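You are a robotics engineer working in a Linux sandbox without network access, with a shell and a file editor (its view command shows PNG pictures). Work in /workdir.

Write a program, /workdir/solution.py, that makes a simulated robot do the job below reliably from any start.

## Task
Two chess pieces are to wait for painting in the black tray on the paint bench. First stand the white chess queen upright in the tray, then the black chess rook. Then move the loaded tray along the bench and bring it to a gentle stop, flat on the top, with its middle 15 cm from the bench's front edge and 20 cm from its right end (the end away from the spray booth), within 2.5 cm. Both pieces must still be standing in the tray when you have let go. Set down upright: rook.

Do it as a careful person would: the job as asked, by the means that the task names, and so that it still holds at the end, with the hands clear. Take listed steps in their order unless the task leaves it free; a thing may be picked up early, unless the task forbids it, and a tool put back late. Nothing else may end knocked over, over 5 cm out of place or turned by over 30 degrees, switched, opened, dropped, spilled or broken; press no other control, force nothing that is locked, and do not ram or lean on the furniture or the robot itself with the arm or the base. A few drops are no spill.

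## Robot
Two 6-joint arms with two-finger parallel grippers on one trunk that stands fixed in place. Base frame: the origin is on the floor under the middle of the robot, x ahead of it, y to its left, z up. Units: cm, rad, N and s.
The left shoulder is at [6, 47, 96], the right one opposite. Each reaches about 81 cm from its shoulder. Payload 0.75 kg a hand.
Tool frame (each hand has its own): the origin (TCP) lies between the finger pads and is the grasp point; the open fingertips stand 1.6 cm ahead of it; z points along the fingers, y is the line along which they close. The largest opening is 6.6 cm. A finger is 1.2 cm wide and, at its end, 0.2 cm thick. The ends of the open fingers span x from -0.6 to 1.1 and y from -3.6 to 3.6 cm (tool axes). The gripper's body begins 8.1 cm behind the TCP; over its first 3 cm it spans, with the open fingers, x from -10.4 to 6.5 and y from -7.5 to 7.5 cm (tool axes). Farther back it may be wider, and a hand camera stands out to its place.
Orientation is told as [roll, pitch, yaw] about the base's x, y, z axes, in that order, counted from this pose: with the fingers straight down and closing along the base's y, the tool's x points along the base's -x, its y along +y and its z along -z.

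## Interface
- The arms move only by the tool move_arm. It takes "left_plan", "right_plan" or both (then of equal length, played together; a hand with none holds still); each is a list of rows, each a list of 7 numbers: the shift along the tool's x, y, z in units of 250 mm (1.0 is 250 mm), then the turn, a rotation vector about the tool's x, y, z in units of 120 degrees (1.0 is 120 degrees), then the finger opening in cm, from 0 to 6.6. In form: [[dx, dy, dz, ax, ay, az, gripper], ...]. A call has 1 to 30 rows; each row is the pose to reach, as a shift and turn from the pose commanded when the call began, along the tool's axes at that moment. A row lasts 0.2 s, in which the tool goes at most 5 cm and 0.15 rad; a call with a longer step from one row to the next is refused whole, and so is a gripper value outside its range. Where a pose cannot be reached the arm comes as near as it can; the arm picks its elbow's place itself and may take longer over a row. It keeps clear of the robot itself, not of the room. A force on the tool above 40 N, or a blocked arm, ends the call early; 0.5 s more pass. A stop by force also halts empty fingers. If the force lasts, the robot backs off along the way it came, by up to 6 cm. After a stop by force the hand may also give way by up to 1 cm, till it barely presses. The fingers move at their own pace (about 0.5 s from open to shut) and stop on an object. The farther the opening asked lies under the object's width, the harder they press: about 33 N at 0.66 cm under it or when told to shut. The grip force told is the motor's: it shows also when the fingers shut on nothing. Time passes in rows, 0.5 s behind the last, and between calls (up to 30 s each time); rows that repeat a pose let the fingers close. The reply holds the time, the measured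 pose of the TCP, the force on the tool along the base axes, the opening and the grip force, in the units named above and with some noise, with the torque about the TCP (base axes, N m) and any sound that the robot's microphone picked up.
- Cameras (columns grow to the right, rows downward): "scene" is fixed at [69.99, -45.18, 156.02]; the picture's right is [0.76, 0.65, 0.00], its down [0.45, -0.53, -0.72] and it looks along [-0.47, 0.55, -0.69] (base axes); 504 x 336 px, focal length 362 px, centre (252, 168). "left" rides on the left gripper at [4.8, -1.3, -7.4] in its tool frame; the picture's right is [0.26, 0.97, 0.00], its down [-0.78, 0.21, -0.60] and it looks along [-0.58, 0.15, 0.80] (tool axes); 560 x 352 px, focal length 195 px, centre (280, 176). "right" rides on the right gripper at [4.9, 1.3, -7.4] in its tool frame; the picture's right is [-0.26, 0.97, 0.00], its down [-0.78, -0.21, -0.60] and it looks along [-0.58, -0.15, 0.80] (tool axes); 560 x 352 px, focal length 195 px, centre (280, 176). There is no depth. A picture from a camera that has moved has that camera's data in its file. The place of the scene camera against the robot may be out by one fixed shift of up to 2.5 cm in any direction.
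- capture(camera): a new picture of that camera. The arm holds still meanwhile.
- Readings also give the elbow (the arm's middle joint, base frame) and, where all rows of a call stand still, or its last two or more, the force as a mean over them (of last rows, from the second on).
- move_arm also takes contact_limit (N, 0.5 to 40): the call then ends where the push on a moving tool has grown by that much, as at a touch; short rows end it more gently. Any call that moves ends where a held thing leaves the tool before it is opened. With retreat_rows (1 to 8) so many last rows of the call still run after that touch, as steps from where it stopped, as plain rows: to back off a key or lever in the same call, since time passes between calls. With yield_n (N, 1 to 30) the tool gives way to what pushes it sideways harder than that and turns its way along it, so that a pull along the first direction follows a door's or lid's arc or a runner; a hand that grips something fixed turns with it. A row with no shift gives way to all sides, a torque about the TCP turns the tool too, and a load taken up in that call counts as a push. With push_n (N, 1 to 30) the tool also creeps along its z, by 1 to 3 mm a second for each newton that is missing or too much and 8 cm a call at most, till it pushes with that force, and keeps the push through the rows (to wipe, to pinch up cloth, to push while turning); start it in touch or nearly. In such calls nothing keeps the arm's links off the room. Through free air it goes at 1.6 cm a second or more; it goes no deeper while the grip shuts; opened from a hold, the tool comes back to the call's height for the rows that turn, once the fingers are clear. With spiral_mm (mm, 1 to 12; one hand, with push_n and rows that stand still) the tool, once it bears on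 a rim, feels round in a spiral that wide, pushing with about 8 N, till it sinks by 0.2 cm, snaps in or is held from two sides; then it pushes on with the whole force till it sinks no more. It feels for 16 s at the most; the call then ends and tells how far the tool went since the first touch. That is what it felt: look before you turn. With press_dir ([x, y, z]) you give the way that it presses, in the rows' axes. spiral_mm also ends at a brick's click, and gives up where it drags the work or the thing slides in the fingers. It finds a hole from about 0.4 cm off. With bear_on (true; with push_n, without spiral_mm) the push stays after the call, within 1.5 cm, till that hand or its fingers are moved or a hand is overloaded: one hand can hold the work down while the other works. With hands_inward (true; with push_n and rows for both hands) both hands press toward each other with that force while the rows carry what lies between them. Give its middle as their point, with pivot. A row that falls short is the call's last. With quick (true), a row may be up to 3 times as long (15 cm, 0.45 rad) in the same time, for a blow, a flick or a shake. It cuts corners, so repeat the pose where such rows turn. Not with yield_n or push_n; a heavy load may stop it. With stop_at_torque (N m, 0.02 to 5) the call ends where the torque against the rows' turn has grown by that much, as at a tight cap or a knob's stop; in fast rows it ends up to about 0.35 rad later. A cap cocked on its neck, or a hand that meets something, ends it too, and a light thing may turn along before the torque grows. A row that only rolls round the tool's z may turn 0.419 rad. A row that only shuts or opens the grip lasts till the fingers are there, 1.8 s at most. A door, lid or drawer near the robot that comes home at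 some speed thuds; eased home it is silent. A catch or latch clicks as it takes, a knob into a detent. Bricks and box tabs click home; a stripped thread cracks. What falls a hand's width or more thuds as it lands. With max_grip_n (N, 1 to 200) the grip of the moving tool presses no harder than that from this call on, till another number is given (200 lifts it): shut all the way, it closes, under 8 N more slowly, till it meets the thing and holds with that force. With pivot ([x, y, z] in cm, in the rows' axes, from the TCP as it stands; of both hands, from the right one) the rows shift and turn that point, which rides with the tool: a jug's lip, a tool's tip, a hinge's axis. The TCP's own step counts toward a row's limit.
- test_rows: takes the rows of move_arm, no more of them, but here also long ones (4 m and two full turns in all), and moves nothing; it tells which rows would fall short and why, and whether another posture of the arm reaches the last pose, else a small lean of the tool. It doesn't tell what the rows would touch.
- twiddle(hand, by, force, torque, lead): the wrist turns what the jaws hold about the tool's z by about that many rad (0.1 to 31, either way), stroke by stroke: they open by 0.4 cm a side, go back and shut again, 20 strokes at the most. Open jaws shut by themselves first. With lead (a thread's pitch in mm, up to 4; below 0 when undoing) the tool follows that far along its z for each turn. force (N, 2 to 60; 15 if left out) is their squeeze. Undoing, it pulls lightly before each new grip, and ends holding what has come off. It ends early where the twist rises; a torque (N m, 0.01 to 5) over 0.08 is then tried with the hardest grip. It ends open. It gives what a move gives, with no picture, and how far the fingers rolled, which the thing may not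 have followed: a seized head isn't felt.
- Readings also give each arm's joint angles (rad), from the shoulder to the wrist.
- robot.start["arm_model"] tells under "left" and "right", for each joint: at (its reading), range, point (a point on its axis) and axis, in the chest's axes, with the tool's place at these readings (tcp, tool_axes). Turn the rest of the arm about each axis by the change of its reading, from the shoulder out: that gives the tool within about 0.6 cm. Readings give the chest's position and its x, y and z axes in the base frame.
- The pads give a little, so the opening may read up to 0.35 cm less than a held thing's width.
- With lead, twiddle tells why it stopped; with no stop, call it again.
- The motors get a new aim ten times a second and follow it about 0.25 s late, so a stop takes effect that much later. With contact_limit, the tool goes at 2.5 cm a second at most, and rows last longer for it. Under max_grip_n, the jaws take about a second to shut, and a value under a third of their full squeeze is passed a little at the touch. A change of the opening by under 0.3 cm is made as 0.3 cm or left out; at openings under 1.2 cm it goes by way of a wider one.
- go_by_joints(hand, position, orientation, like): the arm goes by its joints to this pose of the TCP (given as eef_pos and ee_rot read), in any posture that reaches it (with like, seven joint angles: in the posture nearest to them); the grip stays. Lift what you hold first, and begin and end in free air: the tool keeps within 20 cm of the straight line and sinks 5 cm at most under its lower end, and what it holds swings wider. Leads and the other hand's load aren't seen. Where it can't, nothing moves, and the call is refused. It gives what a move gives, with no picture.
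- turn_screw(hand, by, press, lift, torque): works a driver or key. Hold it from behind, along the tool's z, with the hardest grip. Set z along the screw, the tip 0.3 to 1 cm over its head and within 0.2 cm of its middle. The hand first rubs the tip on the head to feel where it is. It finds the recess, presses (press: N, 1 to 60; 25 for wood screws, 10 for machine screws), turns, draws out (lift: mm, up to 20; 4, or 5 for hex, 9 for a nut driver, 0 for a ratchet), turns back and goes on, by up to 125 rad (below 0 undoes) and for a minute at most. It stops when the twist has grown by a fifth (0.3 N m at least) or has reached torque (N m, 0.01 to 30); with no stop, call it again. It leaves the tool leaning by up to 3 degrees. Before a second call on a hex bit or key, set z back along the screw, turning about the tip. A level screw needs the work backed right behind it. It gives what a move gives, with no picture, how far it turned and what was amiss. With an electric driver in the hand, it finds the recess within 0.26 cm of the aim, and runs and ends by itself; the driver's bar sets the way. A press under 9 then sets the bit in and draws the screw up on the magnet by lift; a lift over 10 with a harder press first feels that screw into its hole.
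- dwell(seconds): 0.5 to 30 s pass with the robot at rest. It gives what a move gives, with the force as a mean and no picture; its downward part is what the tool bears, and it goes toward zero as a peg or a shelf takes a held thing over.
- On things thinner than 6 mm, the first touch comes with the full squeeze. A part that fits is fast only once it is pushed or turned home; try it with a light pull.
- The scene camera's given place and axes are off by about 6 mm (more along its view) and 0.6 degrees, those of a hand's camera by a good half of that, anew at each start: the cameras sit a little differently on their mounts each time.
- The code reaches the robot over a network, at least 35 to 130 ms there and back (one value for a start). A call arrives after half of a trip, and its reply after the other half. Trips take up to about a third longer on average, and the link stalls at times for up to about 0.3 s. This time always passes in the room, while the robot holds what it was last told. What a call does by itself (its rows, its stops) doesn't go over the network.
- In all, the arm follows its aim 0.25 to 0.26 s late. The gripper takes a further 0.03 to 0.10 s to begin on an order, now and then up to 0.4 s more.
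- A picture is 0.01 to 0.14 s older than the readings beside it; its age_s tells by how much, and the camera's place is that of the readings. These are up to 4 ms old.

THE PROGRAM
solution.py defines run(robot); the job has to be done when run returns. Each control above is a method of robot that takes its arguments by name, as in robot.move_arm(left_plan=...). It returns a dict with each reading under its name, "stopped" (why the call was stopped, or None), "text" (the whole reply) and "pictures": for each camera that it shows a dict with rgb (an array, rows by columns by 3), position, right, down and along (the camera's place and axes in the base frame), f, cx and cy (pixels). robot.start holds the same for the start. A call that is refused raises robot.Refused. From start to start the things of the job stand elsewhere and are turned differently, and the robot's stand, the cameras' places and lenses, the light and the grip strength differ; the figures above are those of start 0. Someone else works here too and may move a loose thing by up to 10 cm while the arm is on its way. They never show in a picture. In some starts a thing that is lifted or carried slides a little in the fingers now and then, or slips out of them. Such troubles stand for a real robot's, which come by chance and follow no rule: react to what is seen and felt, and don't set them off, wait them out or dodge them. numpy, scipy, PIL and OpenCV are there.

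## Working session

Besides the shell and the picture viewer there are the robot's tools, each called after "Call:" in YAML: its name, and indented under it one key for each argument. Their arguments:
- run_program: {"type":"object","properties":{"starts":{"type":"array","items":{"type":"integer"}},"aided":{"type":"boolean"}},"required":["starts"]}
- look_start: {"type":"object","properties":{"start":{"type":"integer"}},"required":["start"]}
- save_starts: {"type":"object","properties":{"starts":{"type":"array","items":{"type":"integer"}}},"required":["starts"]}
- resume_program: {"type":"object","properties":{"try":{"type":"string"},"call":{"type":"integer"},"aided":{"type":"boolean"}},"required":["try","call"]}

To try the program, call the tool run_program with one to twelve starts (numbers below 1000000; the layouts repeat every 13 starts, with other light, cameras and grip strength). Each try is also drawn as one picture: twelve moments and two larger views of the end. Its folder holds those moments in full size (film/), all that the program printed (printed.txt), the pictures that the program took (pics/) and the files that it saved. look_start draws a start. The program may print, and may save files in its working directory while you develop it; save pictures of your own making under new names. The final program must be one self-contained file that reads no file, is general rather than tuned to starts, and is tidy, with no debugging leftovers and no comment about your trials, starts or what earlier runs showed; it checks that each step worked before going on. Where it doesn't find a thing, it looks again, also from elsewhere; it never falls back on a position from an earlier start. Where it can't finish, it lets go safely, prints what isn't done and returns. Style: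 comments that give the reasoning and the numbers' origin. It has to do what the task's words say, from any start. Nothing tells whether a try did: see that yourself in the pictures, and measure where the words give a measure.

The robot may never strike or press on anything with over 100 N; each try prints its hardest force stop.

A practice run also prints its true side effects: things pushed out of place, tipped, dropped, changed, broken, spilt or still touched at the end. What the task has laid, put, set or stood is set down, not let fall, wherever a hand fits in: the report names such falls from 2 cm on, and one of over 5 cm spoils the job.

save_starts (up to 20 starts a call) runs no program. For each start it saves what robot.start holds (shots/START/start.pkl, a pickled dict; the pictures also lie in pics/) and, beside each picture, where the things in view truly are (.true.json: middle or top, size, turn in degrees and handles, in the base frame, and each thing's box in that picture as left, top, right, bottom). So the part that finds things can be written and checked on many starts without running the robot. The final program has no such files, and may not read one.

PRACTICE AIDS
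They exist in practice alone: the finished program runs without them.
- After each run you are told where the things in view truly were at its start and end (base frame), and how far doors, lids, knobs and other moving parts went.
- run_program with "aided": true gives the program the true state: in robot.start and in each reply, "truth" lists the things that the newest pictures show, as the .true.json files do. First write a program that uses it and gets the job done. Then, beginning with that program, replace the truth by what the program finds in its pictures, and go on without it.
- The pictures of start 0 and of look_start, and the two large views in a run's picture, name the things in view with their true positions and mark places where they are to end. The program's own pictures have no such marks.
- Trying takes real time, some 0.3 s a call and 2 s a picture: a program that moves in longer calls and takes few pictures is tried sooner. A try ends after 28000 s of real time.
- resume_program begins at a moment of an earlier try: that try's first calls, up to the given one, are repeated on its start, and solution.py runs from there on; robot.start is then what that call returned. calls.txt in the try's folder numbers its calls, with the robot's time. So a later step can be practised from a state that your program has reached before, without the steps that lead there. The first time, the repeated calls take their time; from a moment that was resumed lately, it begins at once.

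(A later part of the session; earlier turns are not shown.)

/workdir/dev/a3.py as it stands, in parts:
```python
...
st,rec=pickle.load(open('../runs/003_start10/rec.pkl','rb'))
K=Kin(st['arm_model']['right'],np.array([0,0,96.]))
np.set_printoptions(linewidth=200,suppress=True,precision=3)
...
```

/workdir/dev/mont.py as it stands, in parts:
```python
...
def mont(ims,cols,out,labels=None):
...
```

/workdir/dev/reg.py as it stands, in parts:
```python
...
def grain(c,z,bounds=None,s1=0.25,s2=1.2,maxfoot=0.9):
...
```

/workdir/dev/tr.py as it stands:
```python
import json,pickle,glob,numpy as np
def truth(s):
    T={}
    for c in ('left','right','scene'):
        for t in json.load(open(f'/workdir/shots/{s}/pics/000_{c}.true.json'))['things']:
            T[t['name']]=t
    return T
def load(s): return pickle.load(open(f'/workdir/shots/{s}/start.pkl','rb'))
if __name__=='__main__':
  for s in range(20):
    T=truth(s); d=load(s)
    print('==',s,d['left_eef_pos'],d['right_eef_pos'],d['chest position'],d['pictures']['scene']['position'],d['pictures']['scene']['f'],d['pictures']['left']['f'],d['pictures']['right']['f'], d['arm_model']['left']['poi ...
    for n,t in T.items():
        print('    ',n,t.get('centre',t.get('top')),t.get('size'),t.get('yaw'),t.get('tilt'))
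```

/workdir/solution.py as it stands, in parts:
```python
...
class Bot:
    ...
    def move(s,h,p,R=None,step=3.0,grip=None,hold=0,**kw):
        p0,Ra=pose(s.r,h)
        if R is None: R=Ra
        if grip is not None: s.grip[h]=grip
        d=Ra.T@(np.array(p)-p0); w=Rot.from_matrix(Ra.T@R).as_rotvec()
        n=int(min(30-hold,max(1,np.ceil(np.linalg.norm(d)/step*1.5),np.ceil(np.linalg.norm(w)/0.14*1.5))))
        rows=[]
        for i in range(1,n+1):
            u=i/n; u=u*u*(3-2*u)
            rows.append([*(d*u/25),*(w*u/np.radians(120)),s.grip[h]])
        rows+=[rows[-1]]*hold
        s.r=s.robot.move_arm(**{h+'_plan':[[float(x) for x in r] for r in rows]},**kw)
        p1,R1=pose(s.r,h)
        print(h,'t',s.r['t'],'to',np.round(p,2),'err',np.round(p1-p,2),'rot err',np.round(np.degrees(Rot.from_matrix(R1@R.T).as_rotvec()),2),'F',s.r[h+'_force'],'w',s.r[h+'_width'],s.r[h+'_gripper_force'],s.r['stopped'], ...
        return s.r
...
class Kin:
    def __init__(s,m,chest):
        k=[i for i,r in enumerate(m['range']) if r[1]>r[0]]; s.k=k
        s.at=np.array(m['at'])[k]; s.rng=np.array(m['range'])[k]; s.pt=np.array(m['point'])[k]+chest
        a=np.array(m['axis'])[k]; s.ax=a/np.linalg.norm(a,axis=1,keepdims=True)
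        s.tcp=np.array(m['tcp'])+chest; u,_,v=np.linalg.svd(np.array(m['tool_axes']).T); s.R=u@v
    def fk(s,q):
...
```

View /workdir/dev/m1.png

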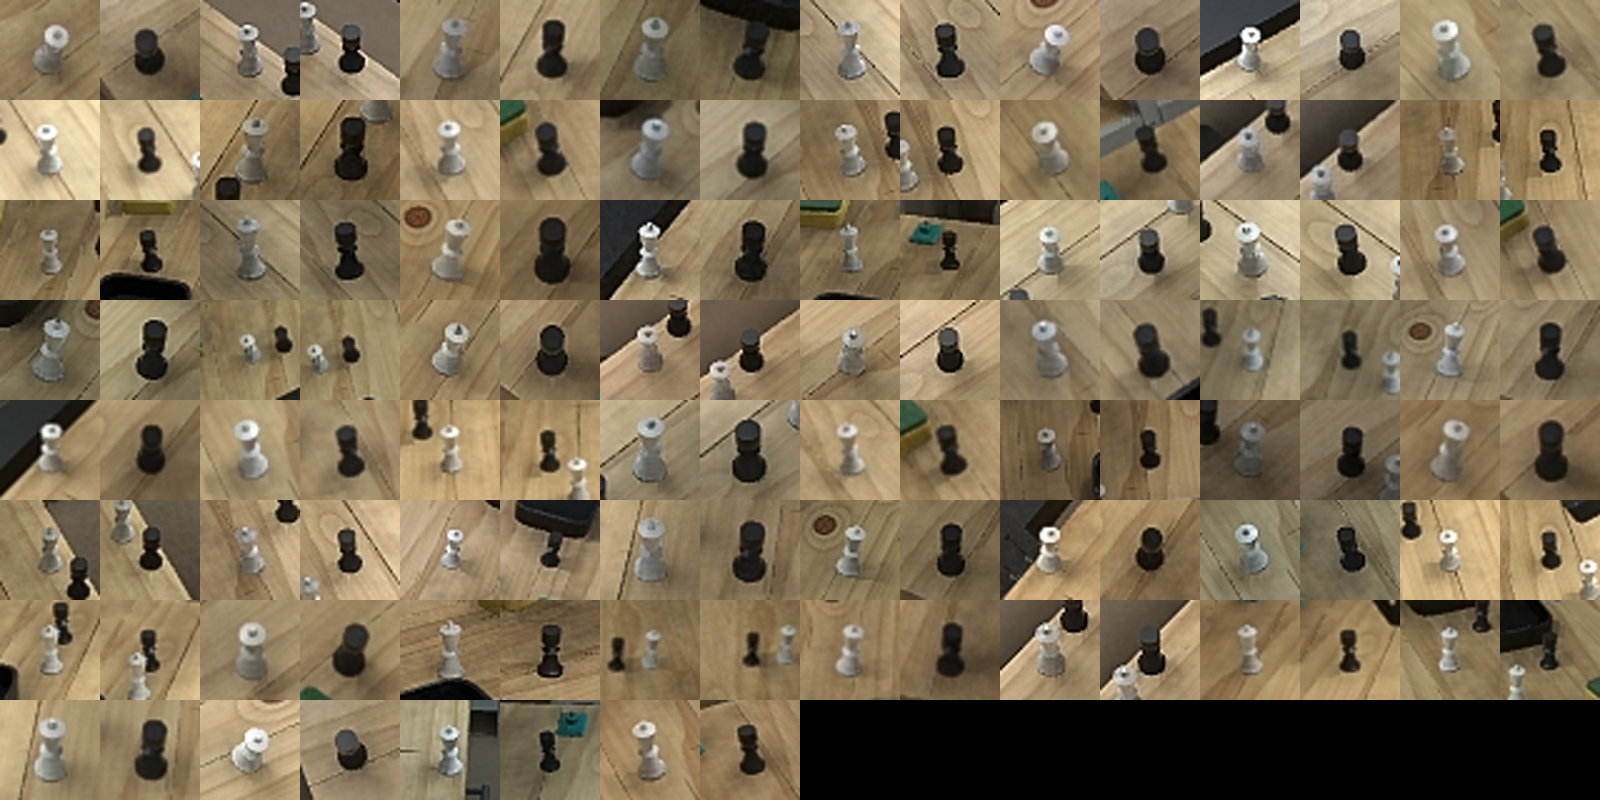

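View /workdir/dev/m2.png

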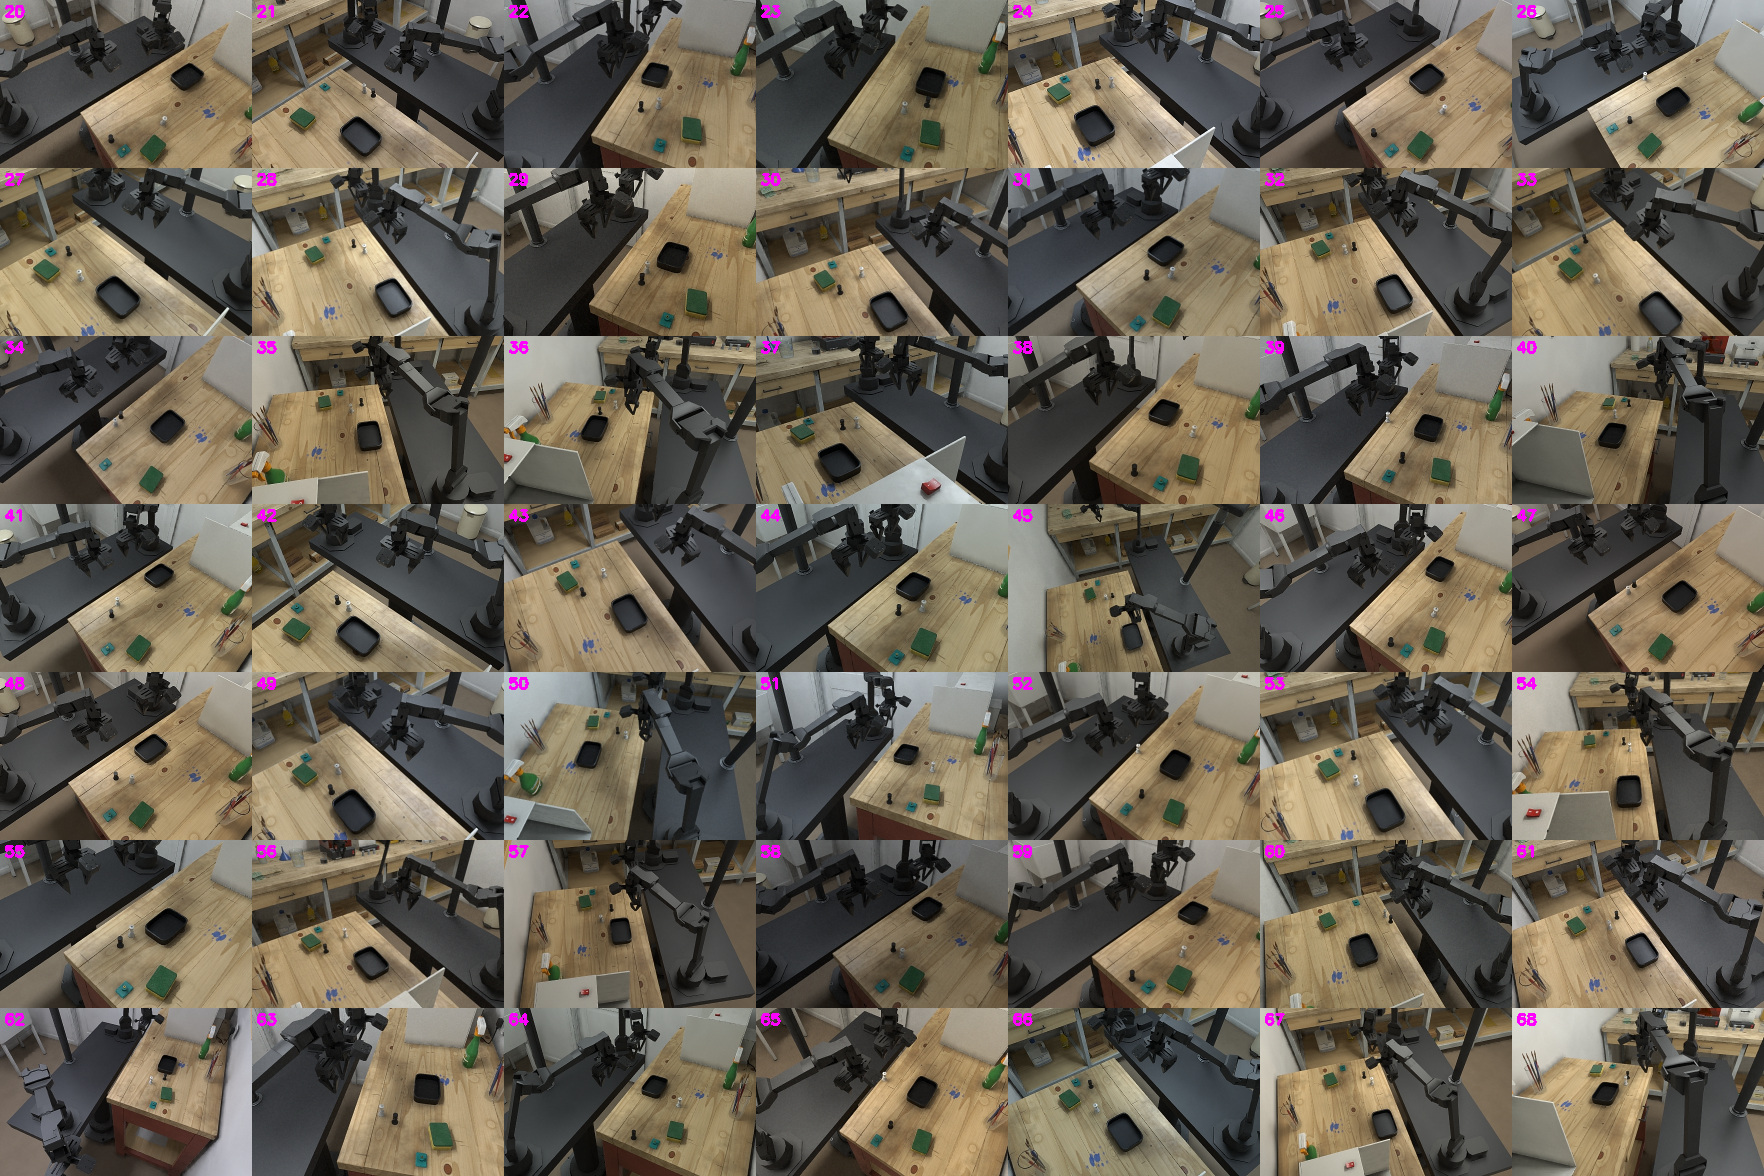

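```bash
cd /workdir/dev; cat > a7.py <<'E'
from tr import *
for s in range(80):
    d=load(s); p=d['pictures']['scene']
    odd=any(abs(np.array(d[h+'_ee_rot'])).max()>.05 or not 24<d[h+'_eef_pos'][0]<34 or abs(d[h+'_eef_pos'][1])>24 or abs(d[h+'_eef_pos'][2]-112)>5 for h in ('left','right'))
    if odd or p['position'][2]>190: print(s,d['left_eef_pos'],d['left_ee_rot'],d['right_eef_pos'],d['right_ee_rot'],d['right_joint angles'],d['left_joint angles'],p['position'],p['f'],p['rgb'].shape)
print({(tuple(d['pictures'][c]['rgb'].shape for c in d['pictures']),d['pictures']['left']['f']) for d in map(load,range(80))})
print({(s%13,tuple(truth(s)['printed queen']['centre']),tuple(truth(s)['resin vat']['centre'])) for s in range(80)})
E
python3 a7.py
```

```text
15 [27.36, 9.58, 110.89] [0.009, 0.007, 0.0] [26.79, -11.12, 110.99] [-0.007, 0.005, 0.002] [1.045, 0.225, 0.0, 1.11, 0.002, 1.817, 1.042] [1.051, 0.293, 0.0, 1.012, 0.003, 1.848, 1.051] [ 71.11  79.69 194.19] 461.6 (336, 504, 3)
25 [29.95, 74.01, 110.75] [-0.002, 0.004, 0.002] [27.28, -9.97, 113.06] [-0.009, 0.006, 0.002] [1.049, 0.305, 0.0, 0.918, 0.0, 1.929, 1.047] [-0.845, 0.023, 0.0, 1.386, -0.002, 1.738, -0.845] [ 74.05 -30.44 171.37] 402.0 (336, 504, 3)
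30 [27.92, 7.89, 110.91] [0.01, 0.005, -0.001] [30.99, -73.71, 109.75] [0.025, 0.024, -0.002] [-0.819, 0.052, 0.0, 1.382, -0.002, 1.74, -0.817] [1.059, 0.374, 0.0, 0.89, 0.0, 1.892, 1.058] [ 78.15  57.3  169.65] 449.2 (336, 504, 3)
38 [30.01, 73.97, 110.76] [-0.005, 0.002, 0.002] [28.3, -6.37, 110.86] [-0.011, 0.005, 0.002] [1.068, 0.452, 0.0, 0.761, 0.0, 1.939, 1.066] [-0.845, 0.021, 0.0, 1.388, 0.002, 1.738, -0.843] [ 66.75 -50.06 151.22] 392.4 (336, 504, 3)
45 [33.22, 25.44, 111.05] [0.005, 0.007, 0.0] [37.34, -65.83, 109.55] [0.019, 0.031, 0.0] [-0.541, 0.052, 0.0, 1.389, 0.0, 1.737, -0.541] [0.67, -0.021, 0.0, 1.429, 0.0, 1.744, 0.668] [ 42.08  53.44 189.73] 291.5 (336, 504, 3)
56 [28.07, 7.34, 110.88] [0.01, 0.005, -0.002] [24.35, -66.65, 113.5] [0.019, 0.019, -0.002] [-0.819, -0.253, 0.0, 1.59, -0.002, 1.831, -0.819] [1.063, 0.4, 0.0, 0.848, 0.0, 1.906, 1.061] [ 80.81  64.05 158.18] 393.9 (336, 504, 3)
57 [31.07, 16.97, 110.95] [0.007, 0.005, 0.0] [28.7, -4.52, 110.77] [-0.012, 0.007, 0.002] [1.08, 0.576, 0.0, 0.555, 0.0, 2.026, 1.077] [0.874, 0.134, 0.0, 1.236, 0.0, 1.782, 0.874] [ 44.49  92.08 199.05] 461.6 (336, 504, 3)
58 [33.61, 24.92, 110.99] [0.005, 0.009, 0.0] [28.28, -6.26, 110.86] [-0.01, 0.009, 0.002] [1.068, 0.459, 0.0, 0.752, 0.003, 1.944, 1.066] [0.674, 0.002, 0.0, 1.403, 0.002, 1.749, 0.674] [ 73.5  -34.51 159.02] 370.0 (336, 504, 3)
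62 [31.18, 16.84, 110.94] [0.01, 0.009, 0.001] [34.32, -70.09, 109.5] [0.023, 0.028, -0.002] [-0.684, 0.051, 0.0, 1.393, 0.0, 1.733, -0.684] [0.876, 0.145, 0.0, 1.223, 0.0, 1.787, 0.874] [ 60.77 -82.79 179.56] 362.2 (336, 504, 3)
67 [27.65, 8.75, 110.93] [0.007, 0.007, -0.003] [30.9, -17.43, 111.0] [-0.005, 0.005, 0.0] [0.871, 0.117, 0.0, 1.257, 0.0, 1.777, 0.869] [1.054, 0.332, 0.0, 0.953, 0.003, 1.868, 1.051] [ 52.08  82.04 198.95] 461.6 (336, 504, 3)
70 [33.86, 24.59, 110.98] [0.005, 0.009, -0.002] [28.35, -6.33, 110.78] [-0.012, 0.007, 0.0] [1.068, 0.456, 0.0, 0.759, 0.0, 1.941, 1.066] [0.677, 0.014, 0.0, 1.388, 0.002, 1.751, 0.675] [-31.37  52.71 147.39] 439.5 (336, 504, 3)
71 [30.34, 18.25, 110.98] [0.007, 0.007, -0.002] [37.31, -65.8, 109.58] [0.019, 0.031, 0.0] [-0.541, 0.052, 0.0, 1.388, 0.0, 1.738, -0.541] [0.867, 0.082, 0.0, 1.304, 0.002, 1.766, 0.866] [ 25.78 -92.84 165.57] 338.9 (336, 504, 3)
75 [26.26, 12.27, 110.93] [0.011, 0.007, -0.002] [34.32, -70.11, 109.5] [0.023, 0.028, 0.0] [-0.684, 0.052, 0.0, 1.391, 0.0, 1.733, -0.684] [1.042, 0.178, 0.0, 1.178, 0.002, 1.799, 1.04] [  7.47 -96.44 161.52] 391.3 (336, 504, 3)
77 [30.37, 74.44, 109.58] [-0.021, 0.023, 0.0] [27.29, -9.84, 110.89] [-0.011, 0.005, 0.0] [1.051, 0.283, 0.0, 1.028, 0.0, 1.843, 1.049] [-0.843, 0.054, 0.0, 1.386, -0.003, 1.731, -0.843] [ 75.98 -15.36 181.35] 429.3 (336, 504, 3)
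{(((336, 504, 3), (352, 560, 3), (352, 560, 3)), 195.0)}
{(4, (50.4, -11.2, 92.9), (49.6, 12.4, 91.5)), (5, (48.4, 9.4, 92.9), (38.4, 18.6, 91.5)), (3, (41.1, -1.9, 92.9), (48.2, 10.3, 91.5)), (6, (46.5, 1.0, 92.9), (35.9, 32.6, 91.5)), (9, (42.6, -2.3, 92.9), (35.2, 17.2, 91.5)), (12, (57.7, 13.5, 92.9), (41.2, 20.6, 91.5)), (10, (45.2, -3.1, 92.9), (50.8, 16.5, 91.5)), (11, (40.1, -2.9, 92.9), (57.1, 13.7, 91.5)), (0, (25.6, 10.1, 92.9), (45.9, 12.9, 91.5)), (7, (51.1, 6.6, 92.9), (39.9, 34.1, 91.5)), (8, (37.2, -3.0, 92.9), (55.4, 13.9, 91.5)), (2, (33.5, -6.6, 92.9), (34.5, 23.3, 91.5)), (1, (53.9, 1.7, 92.9), (48.9, 18.6, 91.5))}
```

```bash
cd /workdir/dev; python3 -c "
from tr import *; from mont import mont
mont([load(s)['pictures'][c]['rgb'] for s,c in ((25,'left'),(77,'left'),(45,'right'),(70,'scene'),(71,'scene'),(75,'scene'))],3,'m1.png')
for s in (25,77,45,70,75):
    print(s,[(n,t.get('centre',t.get('top')),t.get('size')) for n,t in truth(s).items() if n.split()[0] not in ('printed','vat','resin')])
"
```

```text
25 [('paint bench front top', [43.5, 17.5, 90.0], [65.0, 27.0]), ('spray booth', [64.0, 78.0, 105.2], [44.0, 40.0, 30.5]), ('paint bench first drawer', [50.0, 72.8, 76.8], None), ('sponge', [62.0, -5.0, 91.6], None)]
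77 [('paint bench front top', [43.5, 17.5, 90.0], [65.0, 27.0]), ('spray booth', [64.0, 78.0, 105.2], [44.0, 40.0, 30.5]), ('paint bench first drawer', [50.0, 72.8, 76.8], None), ('sponge', [62.0, -5.0, 91.6], None)]
45 [('paint bench front top', [38.5, 17.5, 90.0], [65.0, 27.0]), ('sponge', [57.0, -5.0, 91.6], None), ('spray cleaner trigger', [72.0, 46.1, 108.0], None), ('spray cleaner', [72.0, 43.0, 101.2], [9.9, 5.2, 22.5]), ('art brush', [77.0, 19.5, 102.6], [22.5, 0.9, 1.0])]
70 [('paint bench front top', [38.5, 17.5, 90.0], [65.0, 27.0]), ('sponge', [57.0, -5.0, 91.6], None), ('paint bench second drawer', [45.0, 12.3, 76.8], None), ('spray cleaner', [72.0, 43.0, 101.2], [9.9, 5.2, 22.5]), ('spray cleaner trigger', [72.0, 46.1, 108.0], None), ('art brush', [77.7, 18.5, 102.4], [22.5, 0.9, 1.0])]
75 [('paint bench front top', [38.5, 12.5, 90.0], [65.0, 27.0]), ('paint bench second drawer', [45.0, 7.3, 76.8], None), ('sponge', [57.0, -10.0, 91.6], None)]
```

View /workdir/dev/m1.png

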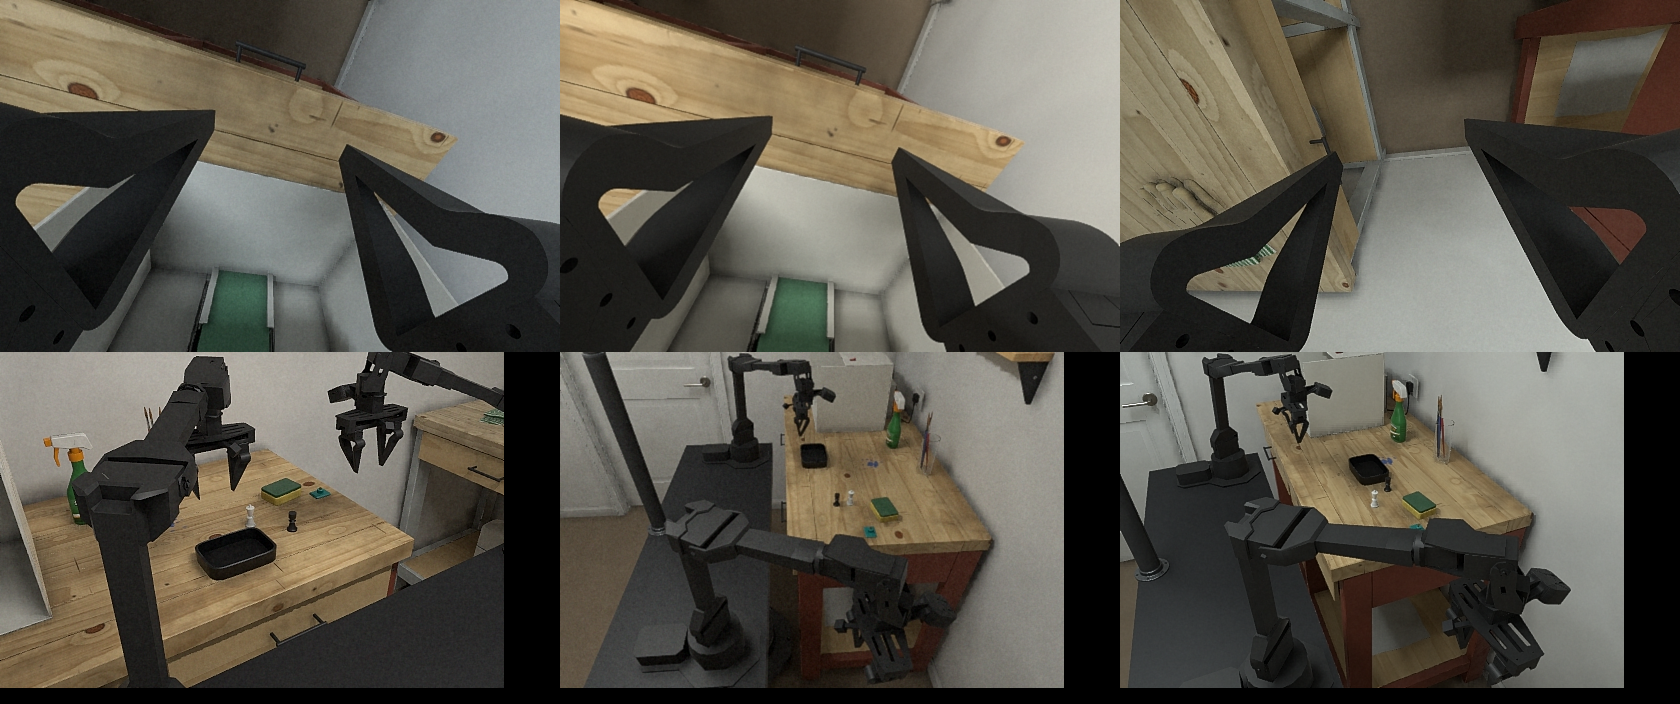

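```bash
mkdir -p /workdir/dev/src; cd /workdir/dev; cat > src/10_head.py <<'E'
"""Stand the queen, then the rook, in the black tray; then slide the tray to its place.

The hands are some degrees off their readings, so every hand picture is first located
against a map of the bench's wood grain. That gives the true pose of the hand, and the
outlines of the pieces, the tray and the bench are then fitted in the located pictures.
Lengths are in cm and angles in rad, in the base frame unless said otherwise.
"""
import itertools

import cv2
import numpy as np
from scipy.ndimage import map_coordinates
from scipy.optimize import least_squares
from scipy.spatial import cKDTree
from scipy.spatial.transform import Rotation

DEG = np.pi / 180
UP = np.array([0.0, 0.0, 1.0])

# Height of the bench top in the map: the usual 90 of a workbench. The survey measures each
# hand's height over the real top, so a few cm of difference only shift the map.
TOP = 90.0

E
cat > src/20_geom.py <<'E'

class Trouble(Exception):
    """A step did not work; the text says what was seen or felt."""


# ---------------------------------------------------------------------------- geometry

def turn(vector):
    return Rotation.from_rotvec(vector).as_matrix()


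def turn_vector(matrix):
    return Rotation.from_matrix(matrix).as_rotvec()


def orthonormal(matrix):
    u, _, vt = np.linalg.svd(matrix)
    return u @ vt


def wrap(angle, period=2 * np.pi):
    return (angle + period / 2) % period - period / 2


def bearing(vector):
    return np.arctan2(vector[1], vector[0])


def level(heading):
    return np.array([np.cos(heading), np.sin(heading), 0.0])


class Pose:
    """A place and a matrix whose columns are the axes."""

    def __init__(self, place, axes=np.eye(3)):
        self.place, self.axes = np.array(place, float), axes

    def __call__(self, points):
        return np.asarray(points, float) @ self.axes.T + self.place

    def __matmul__(self, other):
        return Pose(self(other.place), self.axes @ other.axes)

    def inverse(self):
        return Pose(-self.place @ self.axes, self.axes.T)

    def shifted(self, shift):
        return Pose(self.place + shift, self.axes)

    def changed(self, change):
        """Turned about its own place by change[:3] and shifted by change[3:]."""
        return Pose(self.place + change[3:], turn(change[:3]) @ self.axes)

    def change_to(self, other):
        return np.r_[turn_vector(other.axes @ self.axes.T), other.place - self.place]

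    def toward(self, other, share):
        return self.changed(self.change_to(other) * share)


FINGERS_DOWN = np.diag([-1.0, 1.0, -1.0])


def hand_axes(heading, lean):
    """Jaws that close level, across the heading; the fingers lean forward along it."""
    return turn(heading * UP) @ turn([0.0, -lean, 0.0]) @ FINGERS_DOWN

E
cat > src/50_arm.py <<'E'

# -------------------------------------------------------------------------------- arms

# Friction holds each joint this far behind its command (half of the dead band that shows
# between commands and readings), from the shoulder out.
FRICTION_LAG = np.array([0.12, 1.0, 0.5, 0.15, 0.25, 0.15]) * DEG
ROW_TIME, MOST_ROWS = 0.2, 30
WIDE_OPEN = 6.6


class Link:
    """The robot and its newest readings."""

    def __init__(self, robot):
        self.robot, self.readings = robot, robot.start

    def call(self, control, **arguments):
        try:
            self.readings = getattr(self.robot, control)(**arguments)
        except self.robot.Refused as refusal:
            raise Trouble(f"the robot refused a move ({refusal})") from refusal
        return self.readings


class Arm:
    """One arm, moved in terms of where its hand truly is."""

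    def __init__(self, link, name):
        self.link, self.name = link, name
        self.side = 1 if name == "left" else -1
        start = link.robot.start
        model = start["arm_model"][name]
        chest = Pose(start["chest position"], orthonormal(np.array(start["chest axes"]).T))
        self.used = [i for i, (low, high) in enumerate(model["range"]) if high > low]
        self.at, self.limits, points, axes = (
            np.array(model[key])[self.used] for key in ("at", "range", "point", "axis"))
        self.pivots = chest(points)
        self.spins = axes @ chest.axes.T / np.linalg.norm(axes, axis=1, keepdims=True)
        self.tool = chest @ Pose(model["tcp"], orthonormal(np.array(model["tool_axes"]).T))
        self.shoulder = self.pivots[1]
        self.hand_length = np.linalg.norm(self.tool.place - self.pivots[4])
        picture = start["pictures"][name]
        self.mount = self.read().inverse() @ camera_pose(picture)
        self.error = np.zeros(6)    # from the pose as read to the true one
        self.lag = np.zeros(6)      # by how much each joint's command leads it now
        self.opening = WIDE_OPEN

    def read(self):
        readings = self.link.readings
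        axes = Rotation.from_euler("xyz", readings[self.name + "_ee_rot"]).as_matrix()
        return Pose(readings[self.name + "_eef_pos"], axes @ FINGERS_DOWN)

    def pose(self):
        return self.read().changed(self.error)

    def width(self):
        return self.link.readings[self.name + "_width"]

    def joints(self):
        return np.array(self.link.readings[self.name + "_joint angles"])[self.used]

    def forward(self, joints):
        """The tool's pose, and each joint's pivot and axis."""
        frame, pivots, spins = Pose(np.zeros(3)), [], []
        for pivot, spin, axes in zip(self.pivots, self.spins,
                                     turn(self.spins * (joints - self.at)[:, None])):
            pivots.append(frame(pivot))
            spins.append(frame.axes @ spin)
            frame = frame @ Pose(pivot - axes @ pivot, axes)
        return frame @ self.tool, np.array(pivots), np.array(spins)

    def solve(self, target, joints):
        """Joint angles for a pose as read, by damped least squares from the given ones."""
        weights = np.repeat([self.hand_length, 1.0], 3)
        for _ in range(40):
            tool, pivots, spins = self.forward(joints)
            miss = tool.change_to(target) * weights
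            if np.linalg.norm(miss) < 0.002:
                break
            rate = np.hstack([spins, np.cross(spins, tool.place - pivots)]) * weights
            joints = joints + np.clip(
                np.linalg.solve(rate @ rate.T + 0.1 * np.eye(6), rate @ miss), -0.3, 0.3)
        return joints

    def play(self, poses, **options):
        """One call through these true poses; returns why it stopped, or None.

        A joint that turns round has to cross its dead band first, which would drop or raise
        the hand by up to 2 cm. So each row's command leads each joint by its friction lag.
        """
        first = joints = self.solve(self.read(), self.joints())
        lag = self.lag
        origin = self.forward(joints + lag)[0].inverse()
        rows, behind = [], joints
        for pose in poses:
            joints = self.solve(pose.changed(-self.error), joints)
            moving = np.abs(joints - behind) > 0.04 * DEG    # less is lost in the readings
            lag = np.where(moving, np.sign(joints - behind) * FRICTION_LAG, lag)
            behind = np.where(moving, joints, behind)
            step = origin @ self.forward(joints + lag)[0]
            row = [*step.place / 25, *turn_vector(step.axes) / (120 * DEG), self.opening]
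            rows.append([float(value) for value in row])
        stopped = self.link.call("move_arm", **{self.name + "_plan": rows}, **options)["stopped"]
        reached = self.solve(self.read(), self.joints())
        if stopped:
            self.lag = np.zeros(6)
        else:
            self.lag = np.clip(joints + lag - reached, -FRICTION_LAG, FRICTION_LAG)
        return stopped

    def glide(self, target, speed=8.0, **options):
        """A straight move that starts and ends softly; returns why it stopped, or None."""
        start = self.pose()
        change = start.change_to(target)
        # 0.3 rad/s on average leaves room for the lag within a row's 0.15 rad.
        seconds = max(np.linalg.norm(change[3:]) / speed, np.linalg.norm(change[:3]) / 0.28)
        count = max(2, int(np.ceil(seconds / ROW_TIME)) + 1)
        if count > MOST_ROWS:
            return (self.glide(start.toward(target, 0.5), speed, **options)
                    or self.glide(target, speed, **options))
        shares = np.arange(1, count + 1) / count
        return self.play([start.toward(target, s * s * (3 - 2 * s)) for s in shares], **options)

    def go(self, target, speed=8.0, within=None):
        """Move through free air, and mend what friction leaves, down to `within`."""
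        for _ in range(3):
            stopped = self.glide(target, speed)
            if stopped:
                raise Trouble(f"the {self.name} arm was stopped: {stopped}")
            if within is None or np.linalg.norm(self.pose().place - target.place) < within:
                break

    def set_jaws(self, opening, **options):
        self.opening = float(opening)
        rows = [[0.0] * 6 + [self.opening]] * 3
        self.link.call("move_arm", **{self.name + "_plan": rows}, **options)

E
cat > src/30_view.py <<'E'

def camera_pose(picture):
    axes = np.array([picture["right"], picture["down"], picture["along"]], float).T
    return Pose(picture["position"], orthonormal(axes))

E
cat > rec.py <<'E'


# ---- dev only: record every reply
import pickle as _pickle
class _Rec:
    def __init__(s,robot): s._r=robot; s.start=robot.start; s.Refused=robot.Refused; s.log=[('start',{},robot.start)]
    def __getattr__(s,n):
        f=getattr(s._r,n)
        def g(**k):
            r=f(**k); s.log.append((n,k,r)); return r
        return g
_run=run
def run(robot):
    r=_Rec(robot)
    try: _run(r)
    finally: _pickle.dump(r.log,open('log.pkl','wb'))
E
cat > e3.py <<'E'
def run(robot):
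    link=Link(robot); arms=[Arm(link,n) for n in ('left','right')]
    def go(a,p):
        q0=a.joints(); a.go(p); e=p.change_to(a.pose()); print(a.name,p.place,'err',e[3:].round(2),(e[:3]/DEG).round(2),'F',link.readings[a.name+'_force'])
    P={'left':[(24,30,112),(27,15,111),(41,17,104),(33,27,104),(24,30,112)],'right':[(24,-24,112),(27,-9,111),(42,-15,104),(32,-20,104),(24,-24,112)]}
    for a in arms:
        p=a.pose()
        if abs(p.place[1])>40:
            go(a,Pose([22,p.place[1],109],p.axes)); go(a,Pose([22,a.side*33,109],p.axes))
        go(a,Pose(P[a.name][0],hand_axes(-a.side*35*DEG,10*DEG)))
    for a in arms:
        for p in P[a.name][1:]:
            go(a,Pose(p,hand_axes(-a.side*35*DEG,10*DEG))); robot.capture(camera=a.name)
    robot.capture(camera='scene')
E
cat src/10_head.py src/20_geom.py src/30_view.py src/50_arm.py e3.py rec.py > ../solution.py
```

```text
(no output)
```

Call:
run_program:
  starts: [0,8,25,45,62,4]
  aided: true

```text
start 0: the program ran to its end; ended at 29 s after 19 calls; force stops 0; side effects: none; picture: runs/007_start0/film.png
truly, at the start (base frame, cm): printed queen middle [25.6, 10.1, 92.9], turned -157.0 degrees; vat top [45.9, 12.9, 90.4], turned 90.0 degrees; printed rook middle [42.1, -10.7, 92.3], turned 168.0 degrees; resin vat middle [45.9, 12.9, 91.5], turned 90.0 degrees; paint bench front top top [38.5, 12.5, 90.0], turned -90.0 degrees; printed mount middle [40.5, -19.5, 91.0], turned 90.0 degrees; sponge middle [57.0, -10.0, 91.6]; paint bench second drawer middle [45.0, 7.3, 76.8], slid to 0.0 (shut 0.0, open 36.0)
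truly, at the end (base frame, cm): printed queen middle [25.6, 10.1, 92.9], turned -157.0 degrees; vat top [45.9, 12.9, 90.4], turned 90.0 degrees; printed rook middle [42.1, -10.7, 92.3], turned 168.0 degrees; resin vat middle [45.9, 12.9, 91.5], turned 90.0 degrees; paint bench front top top [38.5, 12.5, 90.0], turned -90.0 degrees; printed mount middle [40.5, -19.5, 91.0], turned 90.0 degrees; sponge middle [57.0, -10.0, 91.6]; spray booth power switch middle [54.9, 57.0, 120.9], turned to -11.0 degrees (shut -11.0, open 11.0)
truly, parts that move: paint bench second drawer slides from 0 (shut) to 360 (open) mm: 0 at the start, 0 to 0 on the way, 0 at the end; spray booth power switch turns from -11 (shut) to 11 (open) degrees: -11 at the start, -11 to -11 on the way, -11 at the end
left [ 24.  30. 112.] err [-0.06  0.03  0.07] [-0.67 -0.27  0.09] F [6.2, -10.0, 10.0]
right [ 24. -24. 112.] err [-0.12 -0.14  0.05] [ 0.36 -0.13  0.05] F [5.5, 10.9, 7.7]
left [ 27.  15. 111.] err [ 0.06 -0.06 -0.19] [0.05 0.07 0.28] F [-7.6, 13.4, -10.6]
left [ 41.  17. 104.] err [-0.13 -0.09 -0.33] [0.11 0.66 0.17] F [-14.7, 12.0, -5.9]
left [ 33.  27. 104.] err [0.   0.07 0.16] [-0.37  0.16  0.15] F [12.5, -9.3, 6.1]
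left [ 24.  30. 112.] err [-0.11  0.15  0.16] [-0.54 -0.57 -0.14] F [2.7, -1.5, -8.1]
right [ 27.  -9. 111.] err [ 0.24  0.18 -0.29] [-0.54  0.08 -0.18] F [-6.2, -15.1, -10.3]
right [ 42. -15. 104.] err [ 0.17  0.19 -0.41] [-0.12  0.37  0.14] F [-13.8, -10.9, -5.9]
right [ 32. -20. 104.] err [ 0.01 -0.02 -0.02] [-0.21  0.1  -0.01] F [11.1, 10.0, 5.4]
right [ 24. -24. 112.] err [-0.04 -0.22  0.29] [ 0.28 -0.4   0.12] F [3.1, 0.0, -7.7]

start 8: the program ran to its end; ended at 28 s after 19 calls; force stops 0; side effects: none; picture: runs/007_start8/film.png
truly, at the start (base frame, cm): printed queen middle [37.2, -3.0, 92.9], turned 117.0 degrees; vat top [55.4, 13.9, 90.4], turned 90.0 degrees; printed rook middle [35.9, 1.8, 92.3], turned 132.0 degrees; resin vat middle [55.4, 13.9, 91.5], turned 90.0 degrees; paint bench front top top [48.5, 12.5, 90.0], turned -90.0 degrees; printed mount middle [48.7, -19.5, 91.0], turned 90.0 degrees; paint bench second drawer middle [55.0, 7.3, 76.8], slid to 0.0 (shut 0.0, open 36.0)
truly, at the end (base frame, cm): printed queen middle [37.2, -3.0, 92.9], turned 117.0 degrees; vat top [55.4, 13.9, 90.4], turned 90.0 degrees; printed rook middle [35.9, 1.8, 92.3], turned 132.0 degrees; resin vat middle [55.4, 13.9, 91.5], turned 90.0 degrees; paint bench front top top [48.5, 12.5, 90.0], turned -90.0 degrees; printed mount middle [48.7, -19.5, 91.0], turned 90.0 degrees
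truly, parts that move: paint bench second drawer slides from 0 (shut) to 360 (open) mm: 0 at the start, 0 to 0 on the way, 0 at the end
left [ 24.  30. 112.] err [-0.1   0.09  0.19] [-0.57 -0.33  0.17] F [6.1, -8.3, 8.5]
right [ 24. -24. 112.] err [-0.13 -0.06  0.06] [0.19 0.03 0.15] F [6.2, 10.6, 9.3]
left [ 27.  15. 111.] err [ 0.04 -0.05 -0.18] [-0.    0.39 -0.05] F [-6.4, 12.5, -11.2]
left [ 41.  17. 104.] err [ 0.04 -0.06 -0.18] [0.21 0.31 0.11] F [-13.2, 11.1, -5.0]
left [ 33.  27. 104.] err [ 0.08 -0.11  0.14] [-0.38 -0.25  0.08] F [11.4, -9.3, 6.2]
left [ 24.  30. 112.] err [0.01 0.24 0.09] [-0.42 -0.79 -0.16] F [2.7, 0.2, -9.1]
right [ 27.  -9. 111.] err [ 0.07  0.08 -0.2 ] [-0.14  0.01 -0.01] F [-6.4, -15.4, -10.3]
right [ 42. -15. 104.] err [ 0.1   0.19 -0.23] [ 0.04  0.63 -0.04] F [-11.6, -10.7, -4.9]
right [ 32. -20. 104.] err [ 0.22  0.02 -0.22] [ 0.05 -0.07 -0.22] F [12.0, 11.5, 4.8]
right [ 24. -24. 112.] err [ 0.04 -0.1   0.21] [ 0.67 -0.76  0.03] F [3.2, 0.2, -7.5]

start 25: the program ran to its end; ended at 37 s after 21 calls; force stops 0; side effects: none; picture: runs/007_start25/film.png
truly, at the start (base frame, cm): printed queen middle [57.7, 13.5, 92.9], turned 116.0 degrees; vat top [41.2, 20.6, 90.4], turned 90.0 degrees; printed rook middle [46.5, -15.7, 92.3], turned 3.0 degrees; resin vat middle [41.2, 20.6, 91.5], turned 90.0 degrees; paint bench front top top [43.5, 17.5, 90.0], turned -90.0 degrees; printed mount middle [56.1, -14.5, 91.0], turned 90.0 degrees; spray booth middle [64.0, 78.0, 105.2], turned -90.0 degrees; paint bench first drawer middle [50.0, 72.8, 76.8], slid to 0.0 (shut 0.0, open 36.0); sponge middle [62.0, -5.0, 91.6]
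truly, at the end (base frame, cm): printed queen middle [57.7, 13.5, 92.9], turned 116.0 degrees; vat top [41.2, 20.6, 90.4], turned 90.0 degrees; printed rook middle [46.5, -15.7, 92.3], turned 3.0 degrees; resin vat middle [41.2, 20.6, 91.5], turned 90.0 degrees; paint bench front top top [43.5, 17.5, 90.0], turned -90.0 degrees; printed mount middle [56.1, -14.5, 91.0], turned 90.0 degrees
truly, parts that move: paint bench first drawer slides from 0 (shut) to 360 (open) mm: 0 at the start, 0 to 0 on the way, 0 at the end; paint bench second drawer slides from 0 (shut) to 360 (open) mm: 0 at the start, 0 to 0 on the way, 0 at the end
left [ 22.    74.01 109.  ] err [ 0.05  0.08 -0.2 ] [-0.06 -0.11  0.  ] F [8.9, 14.7, 7.8]
left [ 22.  33. 109.] err [ 0.03 -0.08 -0.56] [ 1.49  0.4  -0.01] F [-6.7, 7.2, -6.6]
left [ 24.  30. 112.] err [-0.17 -0.14 -0.09] [0.25 0.07 0.25] F [-6.6, 6.2, -8.6]
right [ 24. -24. 112.] err [-0.07 -0.07 -0.07] [ 0.39  0.03 -0.16] F [6.8, 11.4, 8.9]
left [ 27.  15. 111.] err [ 0.05 -0.15 -0.71] [ 1.04  0.5  -0.09] F [-7.8, 13.8, -10.3]
left [ 41.  17. 104.] err [ 0.06 -0.26 -0.67] [ 0.74  0.85 -0.39] F [-14.5, 10.3, -5.3]
left [ 33.  27. 104.] err [ 0.22 -0.23 -0.46] [0.21 0.1  0.13] F [12.7, -11.4, 5.2]
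left [ 24.  30. 112.] err [0.   0.07 0.04] [-0.63 -0.71 -0.03] F [3.5, -1.2, -9.2]
right [ 27.  -9. 111.] err [ 0.09  0.36 -0.2 ] [-0.09  0.32 -0.2 ] F [-7.9, -17.7, -12.2]
right [ 42. -15. 104.] err [ 0.03  0.19 -0.34] [ 0.02  0.47 -0.29] F [-14.9, -13.0, -6.7]
right [ 32. -20. 104.] err [ 0.07  0.04 -0.11] [0.11 0.04 0.31] F [12.1, 11.0, 6.1]
right [ 24. -24. 112.] err [ 0.04 -0.04  0.18] [ 0.34 -0.29  0.2 ] F [1.3, 0.3, -9.7]

start 45: the program ran to its end; ended at 36 s after 21 calls; force stops 0; side effects: none; picture: runs/007_start45/film.png
truly, at the start (base frame, cm): printed queen middle [46.5, 1.0, 92.9], turned -115.0 degrees; vat top [35.9, 32.6, 90.4], turned 90.0 degrees; printed rook middle [41.6, 0.7, 92.3], turned 82.0 degrees; resin vat middle [35.9, 32.6, 91.5], turned 90.0 degrees; paint bench front top top [38.5, 17.5, 90.0], turned -90.0 degrees; sponge middle [57.0, -5.0, 91.6]; spray cleaner trigger middle [72.0, 46.1, 108.0], turned to -0.0 degrees (shut 0.0, open 20.0); spray cleaner middle [72.0, 43.0, 101.2], turned -90.0 degrees; art brush middle [77.0, 19.5, 102.6], turned -172.0 degrees
truly, at the end (base frame, cm): printed queen middle [46.5, 1.0, 92.9], turned -115.0 degrees; vat top [35.9, 32.6, 90.4], turned 90.0 degrees; printed rook middle [41.6, 0.7, 92.3], turned 82.0 degrees; resin vat middle [35.9, 32.6, 91.5], turned 90.0 degrees; paint bench front top top [38.5, 17.5, 90.0], turned -90.0 degrees; printed mount middle [50.5, -14.5, 91.0], turned 90.0 degrees; sponge middle [57.0, -5.0, 91.6]
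truly, parts that move: spray cleaner trigger turns from 0 (shut) to 20 (open) degrees: -0 at the start, -0 to -0 on the way, -0 at the end; paint bench second drawer slides from 0 (shut) to 360 (open) mm: 0 at the start, 0 to 0 on the way, 0 at the end
left [ 24.  30. 112.] err [-0.1   0.16  0.07] [-0.16 -0.62 -0.08] F [5.7, -7.6, 9.0]
right [ 22.   -65.84 109.  ] err [-0.07  0.19  0.01] [ 0.11 -0.52 -0.  ] F [8.3, -8.5, 6.2]
right [ 22. -33. 109.] err [-0.04 -0.03 -0.52] [-1.15  0.12 -0.13] F [-6.9, -6.9, -7.6]
right [ 24. -24. 112.] err [ 0.03  0.35 -0.2 ] [-0.57  0.13 -0.29] F [-6.2, -10.1, -8.9]
left [ 27.  15. 111.] err [ 0.04 -0.14 -0.27] [0.79 0.04 0.1 ] F [-5.3, 10.9, -10.1]
left [ 41.  17. 104.] err [-0.05 -0.22 -0.34] [ 0.51  0.73 -0.12] F [-11.0, 9.1, -4.1]
left [ 33.  27. 104.] err [ 0.24 -0.16 -0.14] [-0.41 -0.1   0.29] F [9.9, -8.8, 5.0]
left [ 24.  30. 112.] err [0.11 0.16 0.1 ] [-0.64 -1.12  0.3 ] F [3.0, -0.5, -7.0]
right [ 27.  -9. 111.] err [ 0.06  0.2  -0.56] [-0.99  0.04  0.04] F [-7.5, -16.1, -10.8]
right [ 42. -15. 104.] err [ 0.08  0.24 -0.73] [-0.83  0.78  0.37] F [-13.9, -12.9, -5.4]
right [ 32. -20. 104.] err [ 0.27  0.17 -0.42] [-0.45  0.14  0.25] F [12.4, 11.0, 5.2]
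right [ 24. -24. 112.] err [-0.03 -0.17  0.16] [ 0.5  -0.52  0.26] F [2.3, 1.6, -7.2]

start 62: the program ran to its end; ended at 38 s after 21 calls; force stops 0; side effects: none; picture: runs/007_start62/film.png
truly, at the start (base frame, cm): printed queen middle [45.2, -3.1, 92.9], turned 69.0 degrees; vat top [50.8, 16.5, 90.4], turned 90.0 degrees; printed rook middle [52.6, 3.6, 92.3], turned -6.0 degrees; resin vat middle [50.8, 16.5, 91.5], turned 90.0 degrees; paint bench front top top [38.5, 12.5, 90.0], turned -90.0 degrees; sponge middle [57.0, -10.0, 91.6]
truly, at the end (base frame, cm): printed queen middle [45.2, -3.1, 92.9], turned 69.0 degrees; vat top [50.8, 16.5, 90.4], turned 90.0 degrees; printed rook middle [52.6, 3.6, 92.3], turned -6.0 degrees; resin vat middle [50.8, 16.5, 91.5], turned 90.0 degrees; paint bench front top top [38.5, 12.5, 90.0], turned -90.0 degrees; printed mount middle [52.0, -19.5, 91.0], turned 90.0 degrees; sponge middle [57.0, -10.0, 91.6]
truly, parts that move: paint bench second drawer slides from 0 (shut) to 360 (open) mm: 0 at the start, 0 to 0 on the way, 0 at the end
left [ 24.  30. 112.] err [-0.15  0.12  0.1 ] [-0.64 -0.42  0.11] F [6.9, -8.4, 9.6]
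right [ 22.   -70.08 109.  ] err [ 0.01 -0.04 -0.03] [ 0.06 -0.52 -0.  ] F [8.4, -10.0, 6.8]
right [ 22. -33. 109.] err [-0.15  0.04 -0.78] [-1.72  0.29 -0.23] F [-6.1, -7.7, -8.1]
right [ 24. -24. 112.] err [ 0.29  0.23 -0.18] [-0.51  0.24 -0.04] F [-5.9, -9.2, -9.0]
left [ 27.  15. 111.] err [ 0.08 -0.03 -0.16] [0.35 0.   0.04] F [-7.0, 13.5, -11.0]
left [ 41.  17. 104.] err [ 0.15 -0.14 -0.12] [0.02 0.23 0.09] F [-13.7, 11.6, -7.2]
left [ 33.  27. 104.] err [ 0.14 -0.18  0.  ] [-0.4  -0.17  0.18] F [10.6, -10.4, 6.7]
left [ 24.  30. 112.] err [0.   0.22 0.14] [-0.71 -0.72  0.08] F [1.7, 0.6, -10.1]
right [ 27.  -9. 111.] err [ 0.05  0.16 -0.66] [-0.93  0.44  0.09] F [-8.3, -18.7, -13.4]
right [ 42. -15. 104.] err [-0.04  0.13 -0.57] [-0.64  0.92  0.24] F [-12.1, -10.8, -4.6]
right [ 32. -20. 104.] err [ 0.26  0.06 -0.44] [-0.25  0.07  0.09] F [12.5, 11.2, 5.9]
right [ 24. -24. 112.] err [-0.17 -0.13  0.19] [ 0.53 -0.85 -0.12] F [1.5, 0.6, -8.1]

start 4: the program ran to its end; ended at 29 s after 19 calls; force stops 0; side effects: none; picture: runs/007_start4/film.png
truly, at the start (base frame, cm): printed queen middle [50.4, -11.2, 92.9], turned 128.0 degrees; vat top [49.6, 12.4, 90.4], turned 90.0 degrees; printed rook middle [63.0, -6.3, 92.3], turned 163.0 degrees; resin vat middle [49.6, 12.4, 91.5], turned 90.0 degrees; paint bench front top top [48.5, 7.5, 90.0], turned -90.0 degrees; printed mount middle [60.2, -24.5, 91.0], turned 90.0 degrees; sponge middle [67.0, -15.0, 91.6]
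truly, at the end (base frame, cm): printed queen middle [50.4, -11.2, 92.9], turned 128.0 degrees; vat top [49.6, 12.4, 90.4], turned 90.0 degrees; printed rook middle [63.0, -6.3, 92.3], turned 163.0 degrees; resin vat middle [49.6, 12.4, 91.5], turned 90.0 degrees; paint bench front top top [48.5, 7.5, 90.0], turned -90.0 degrees; printed mount middle [60.2, -24.5, 91.0], turned 90.0 degrees
truly, parts that move: paint bench second drawer slides from 0 (shut) to 360 (open) mm: 0 at the start, 0 to 0 on the way, 0 at the end; spray booth power switch turns from -11 (shut) to 11 (open) degrees: -11 at the start, -11 to -11 on the way, -11 at the end
left [ 24.  30. 112.] err [-0.26  0.14  0.02] [-0.66 -0.06  0.02] F [5.8, -7.9, 8.5]
right [ 24. -24. 112.] err [-0.12 -0.14  0.15] [ 0.05 -0.07 -0.22] F [7.6, 9.7, 9.1]
left [ 27.  15. 111.] err [0.06 0.01 0.  ] [ 0.09 -0.17  0.19] F [-5.9, 12.2, -9.2]
left [ 41.  17. 104.] err [ 0.01 -0.03 -0.27] [0.25 0.56 0.2 ] F [-11.8, 9.4, -3.7]
left [ 33.  27. 104.] err [ 0.06  0.   -0.07] [-0.46  0.22  0.02] F [10.0, -9.2, 4.3]
left [ 24.  30. 112.] err [-0.03  0.19  0.12] [-0.57 -0.82  0.11] F [2.4, -0.3, -7.6]
right [ 27.  -9. 111.] err [ 0.14  0.2  -0.18] [-0.25  0.07 -0.02] F [-9.1, -17.3, -12.5]
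right [ 42. -15. 104.] err [ 0.18  0.51 -0.07] [0.31 0.25 0.36] F [-4.8, -3.7, 0.6]
right [ 32. -20. 104.] err [ 0.18  0.04 -0.11] [-0.05  0.07  0.29] F [12.0, 11.3, 6.0]
right [ 24. -24. 112.] err [-0.13  0.02  0.1 ] [ 0.44 -0.43 -0.14] F [1.9, 0.7, -8.4]
```

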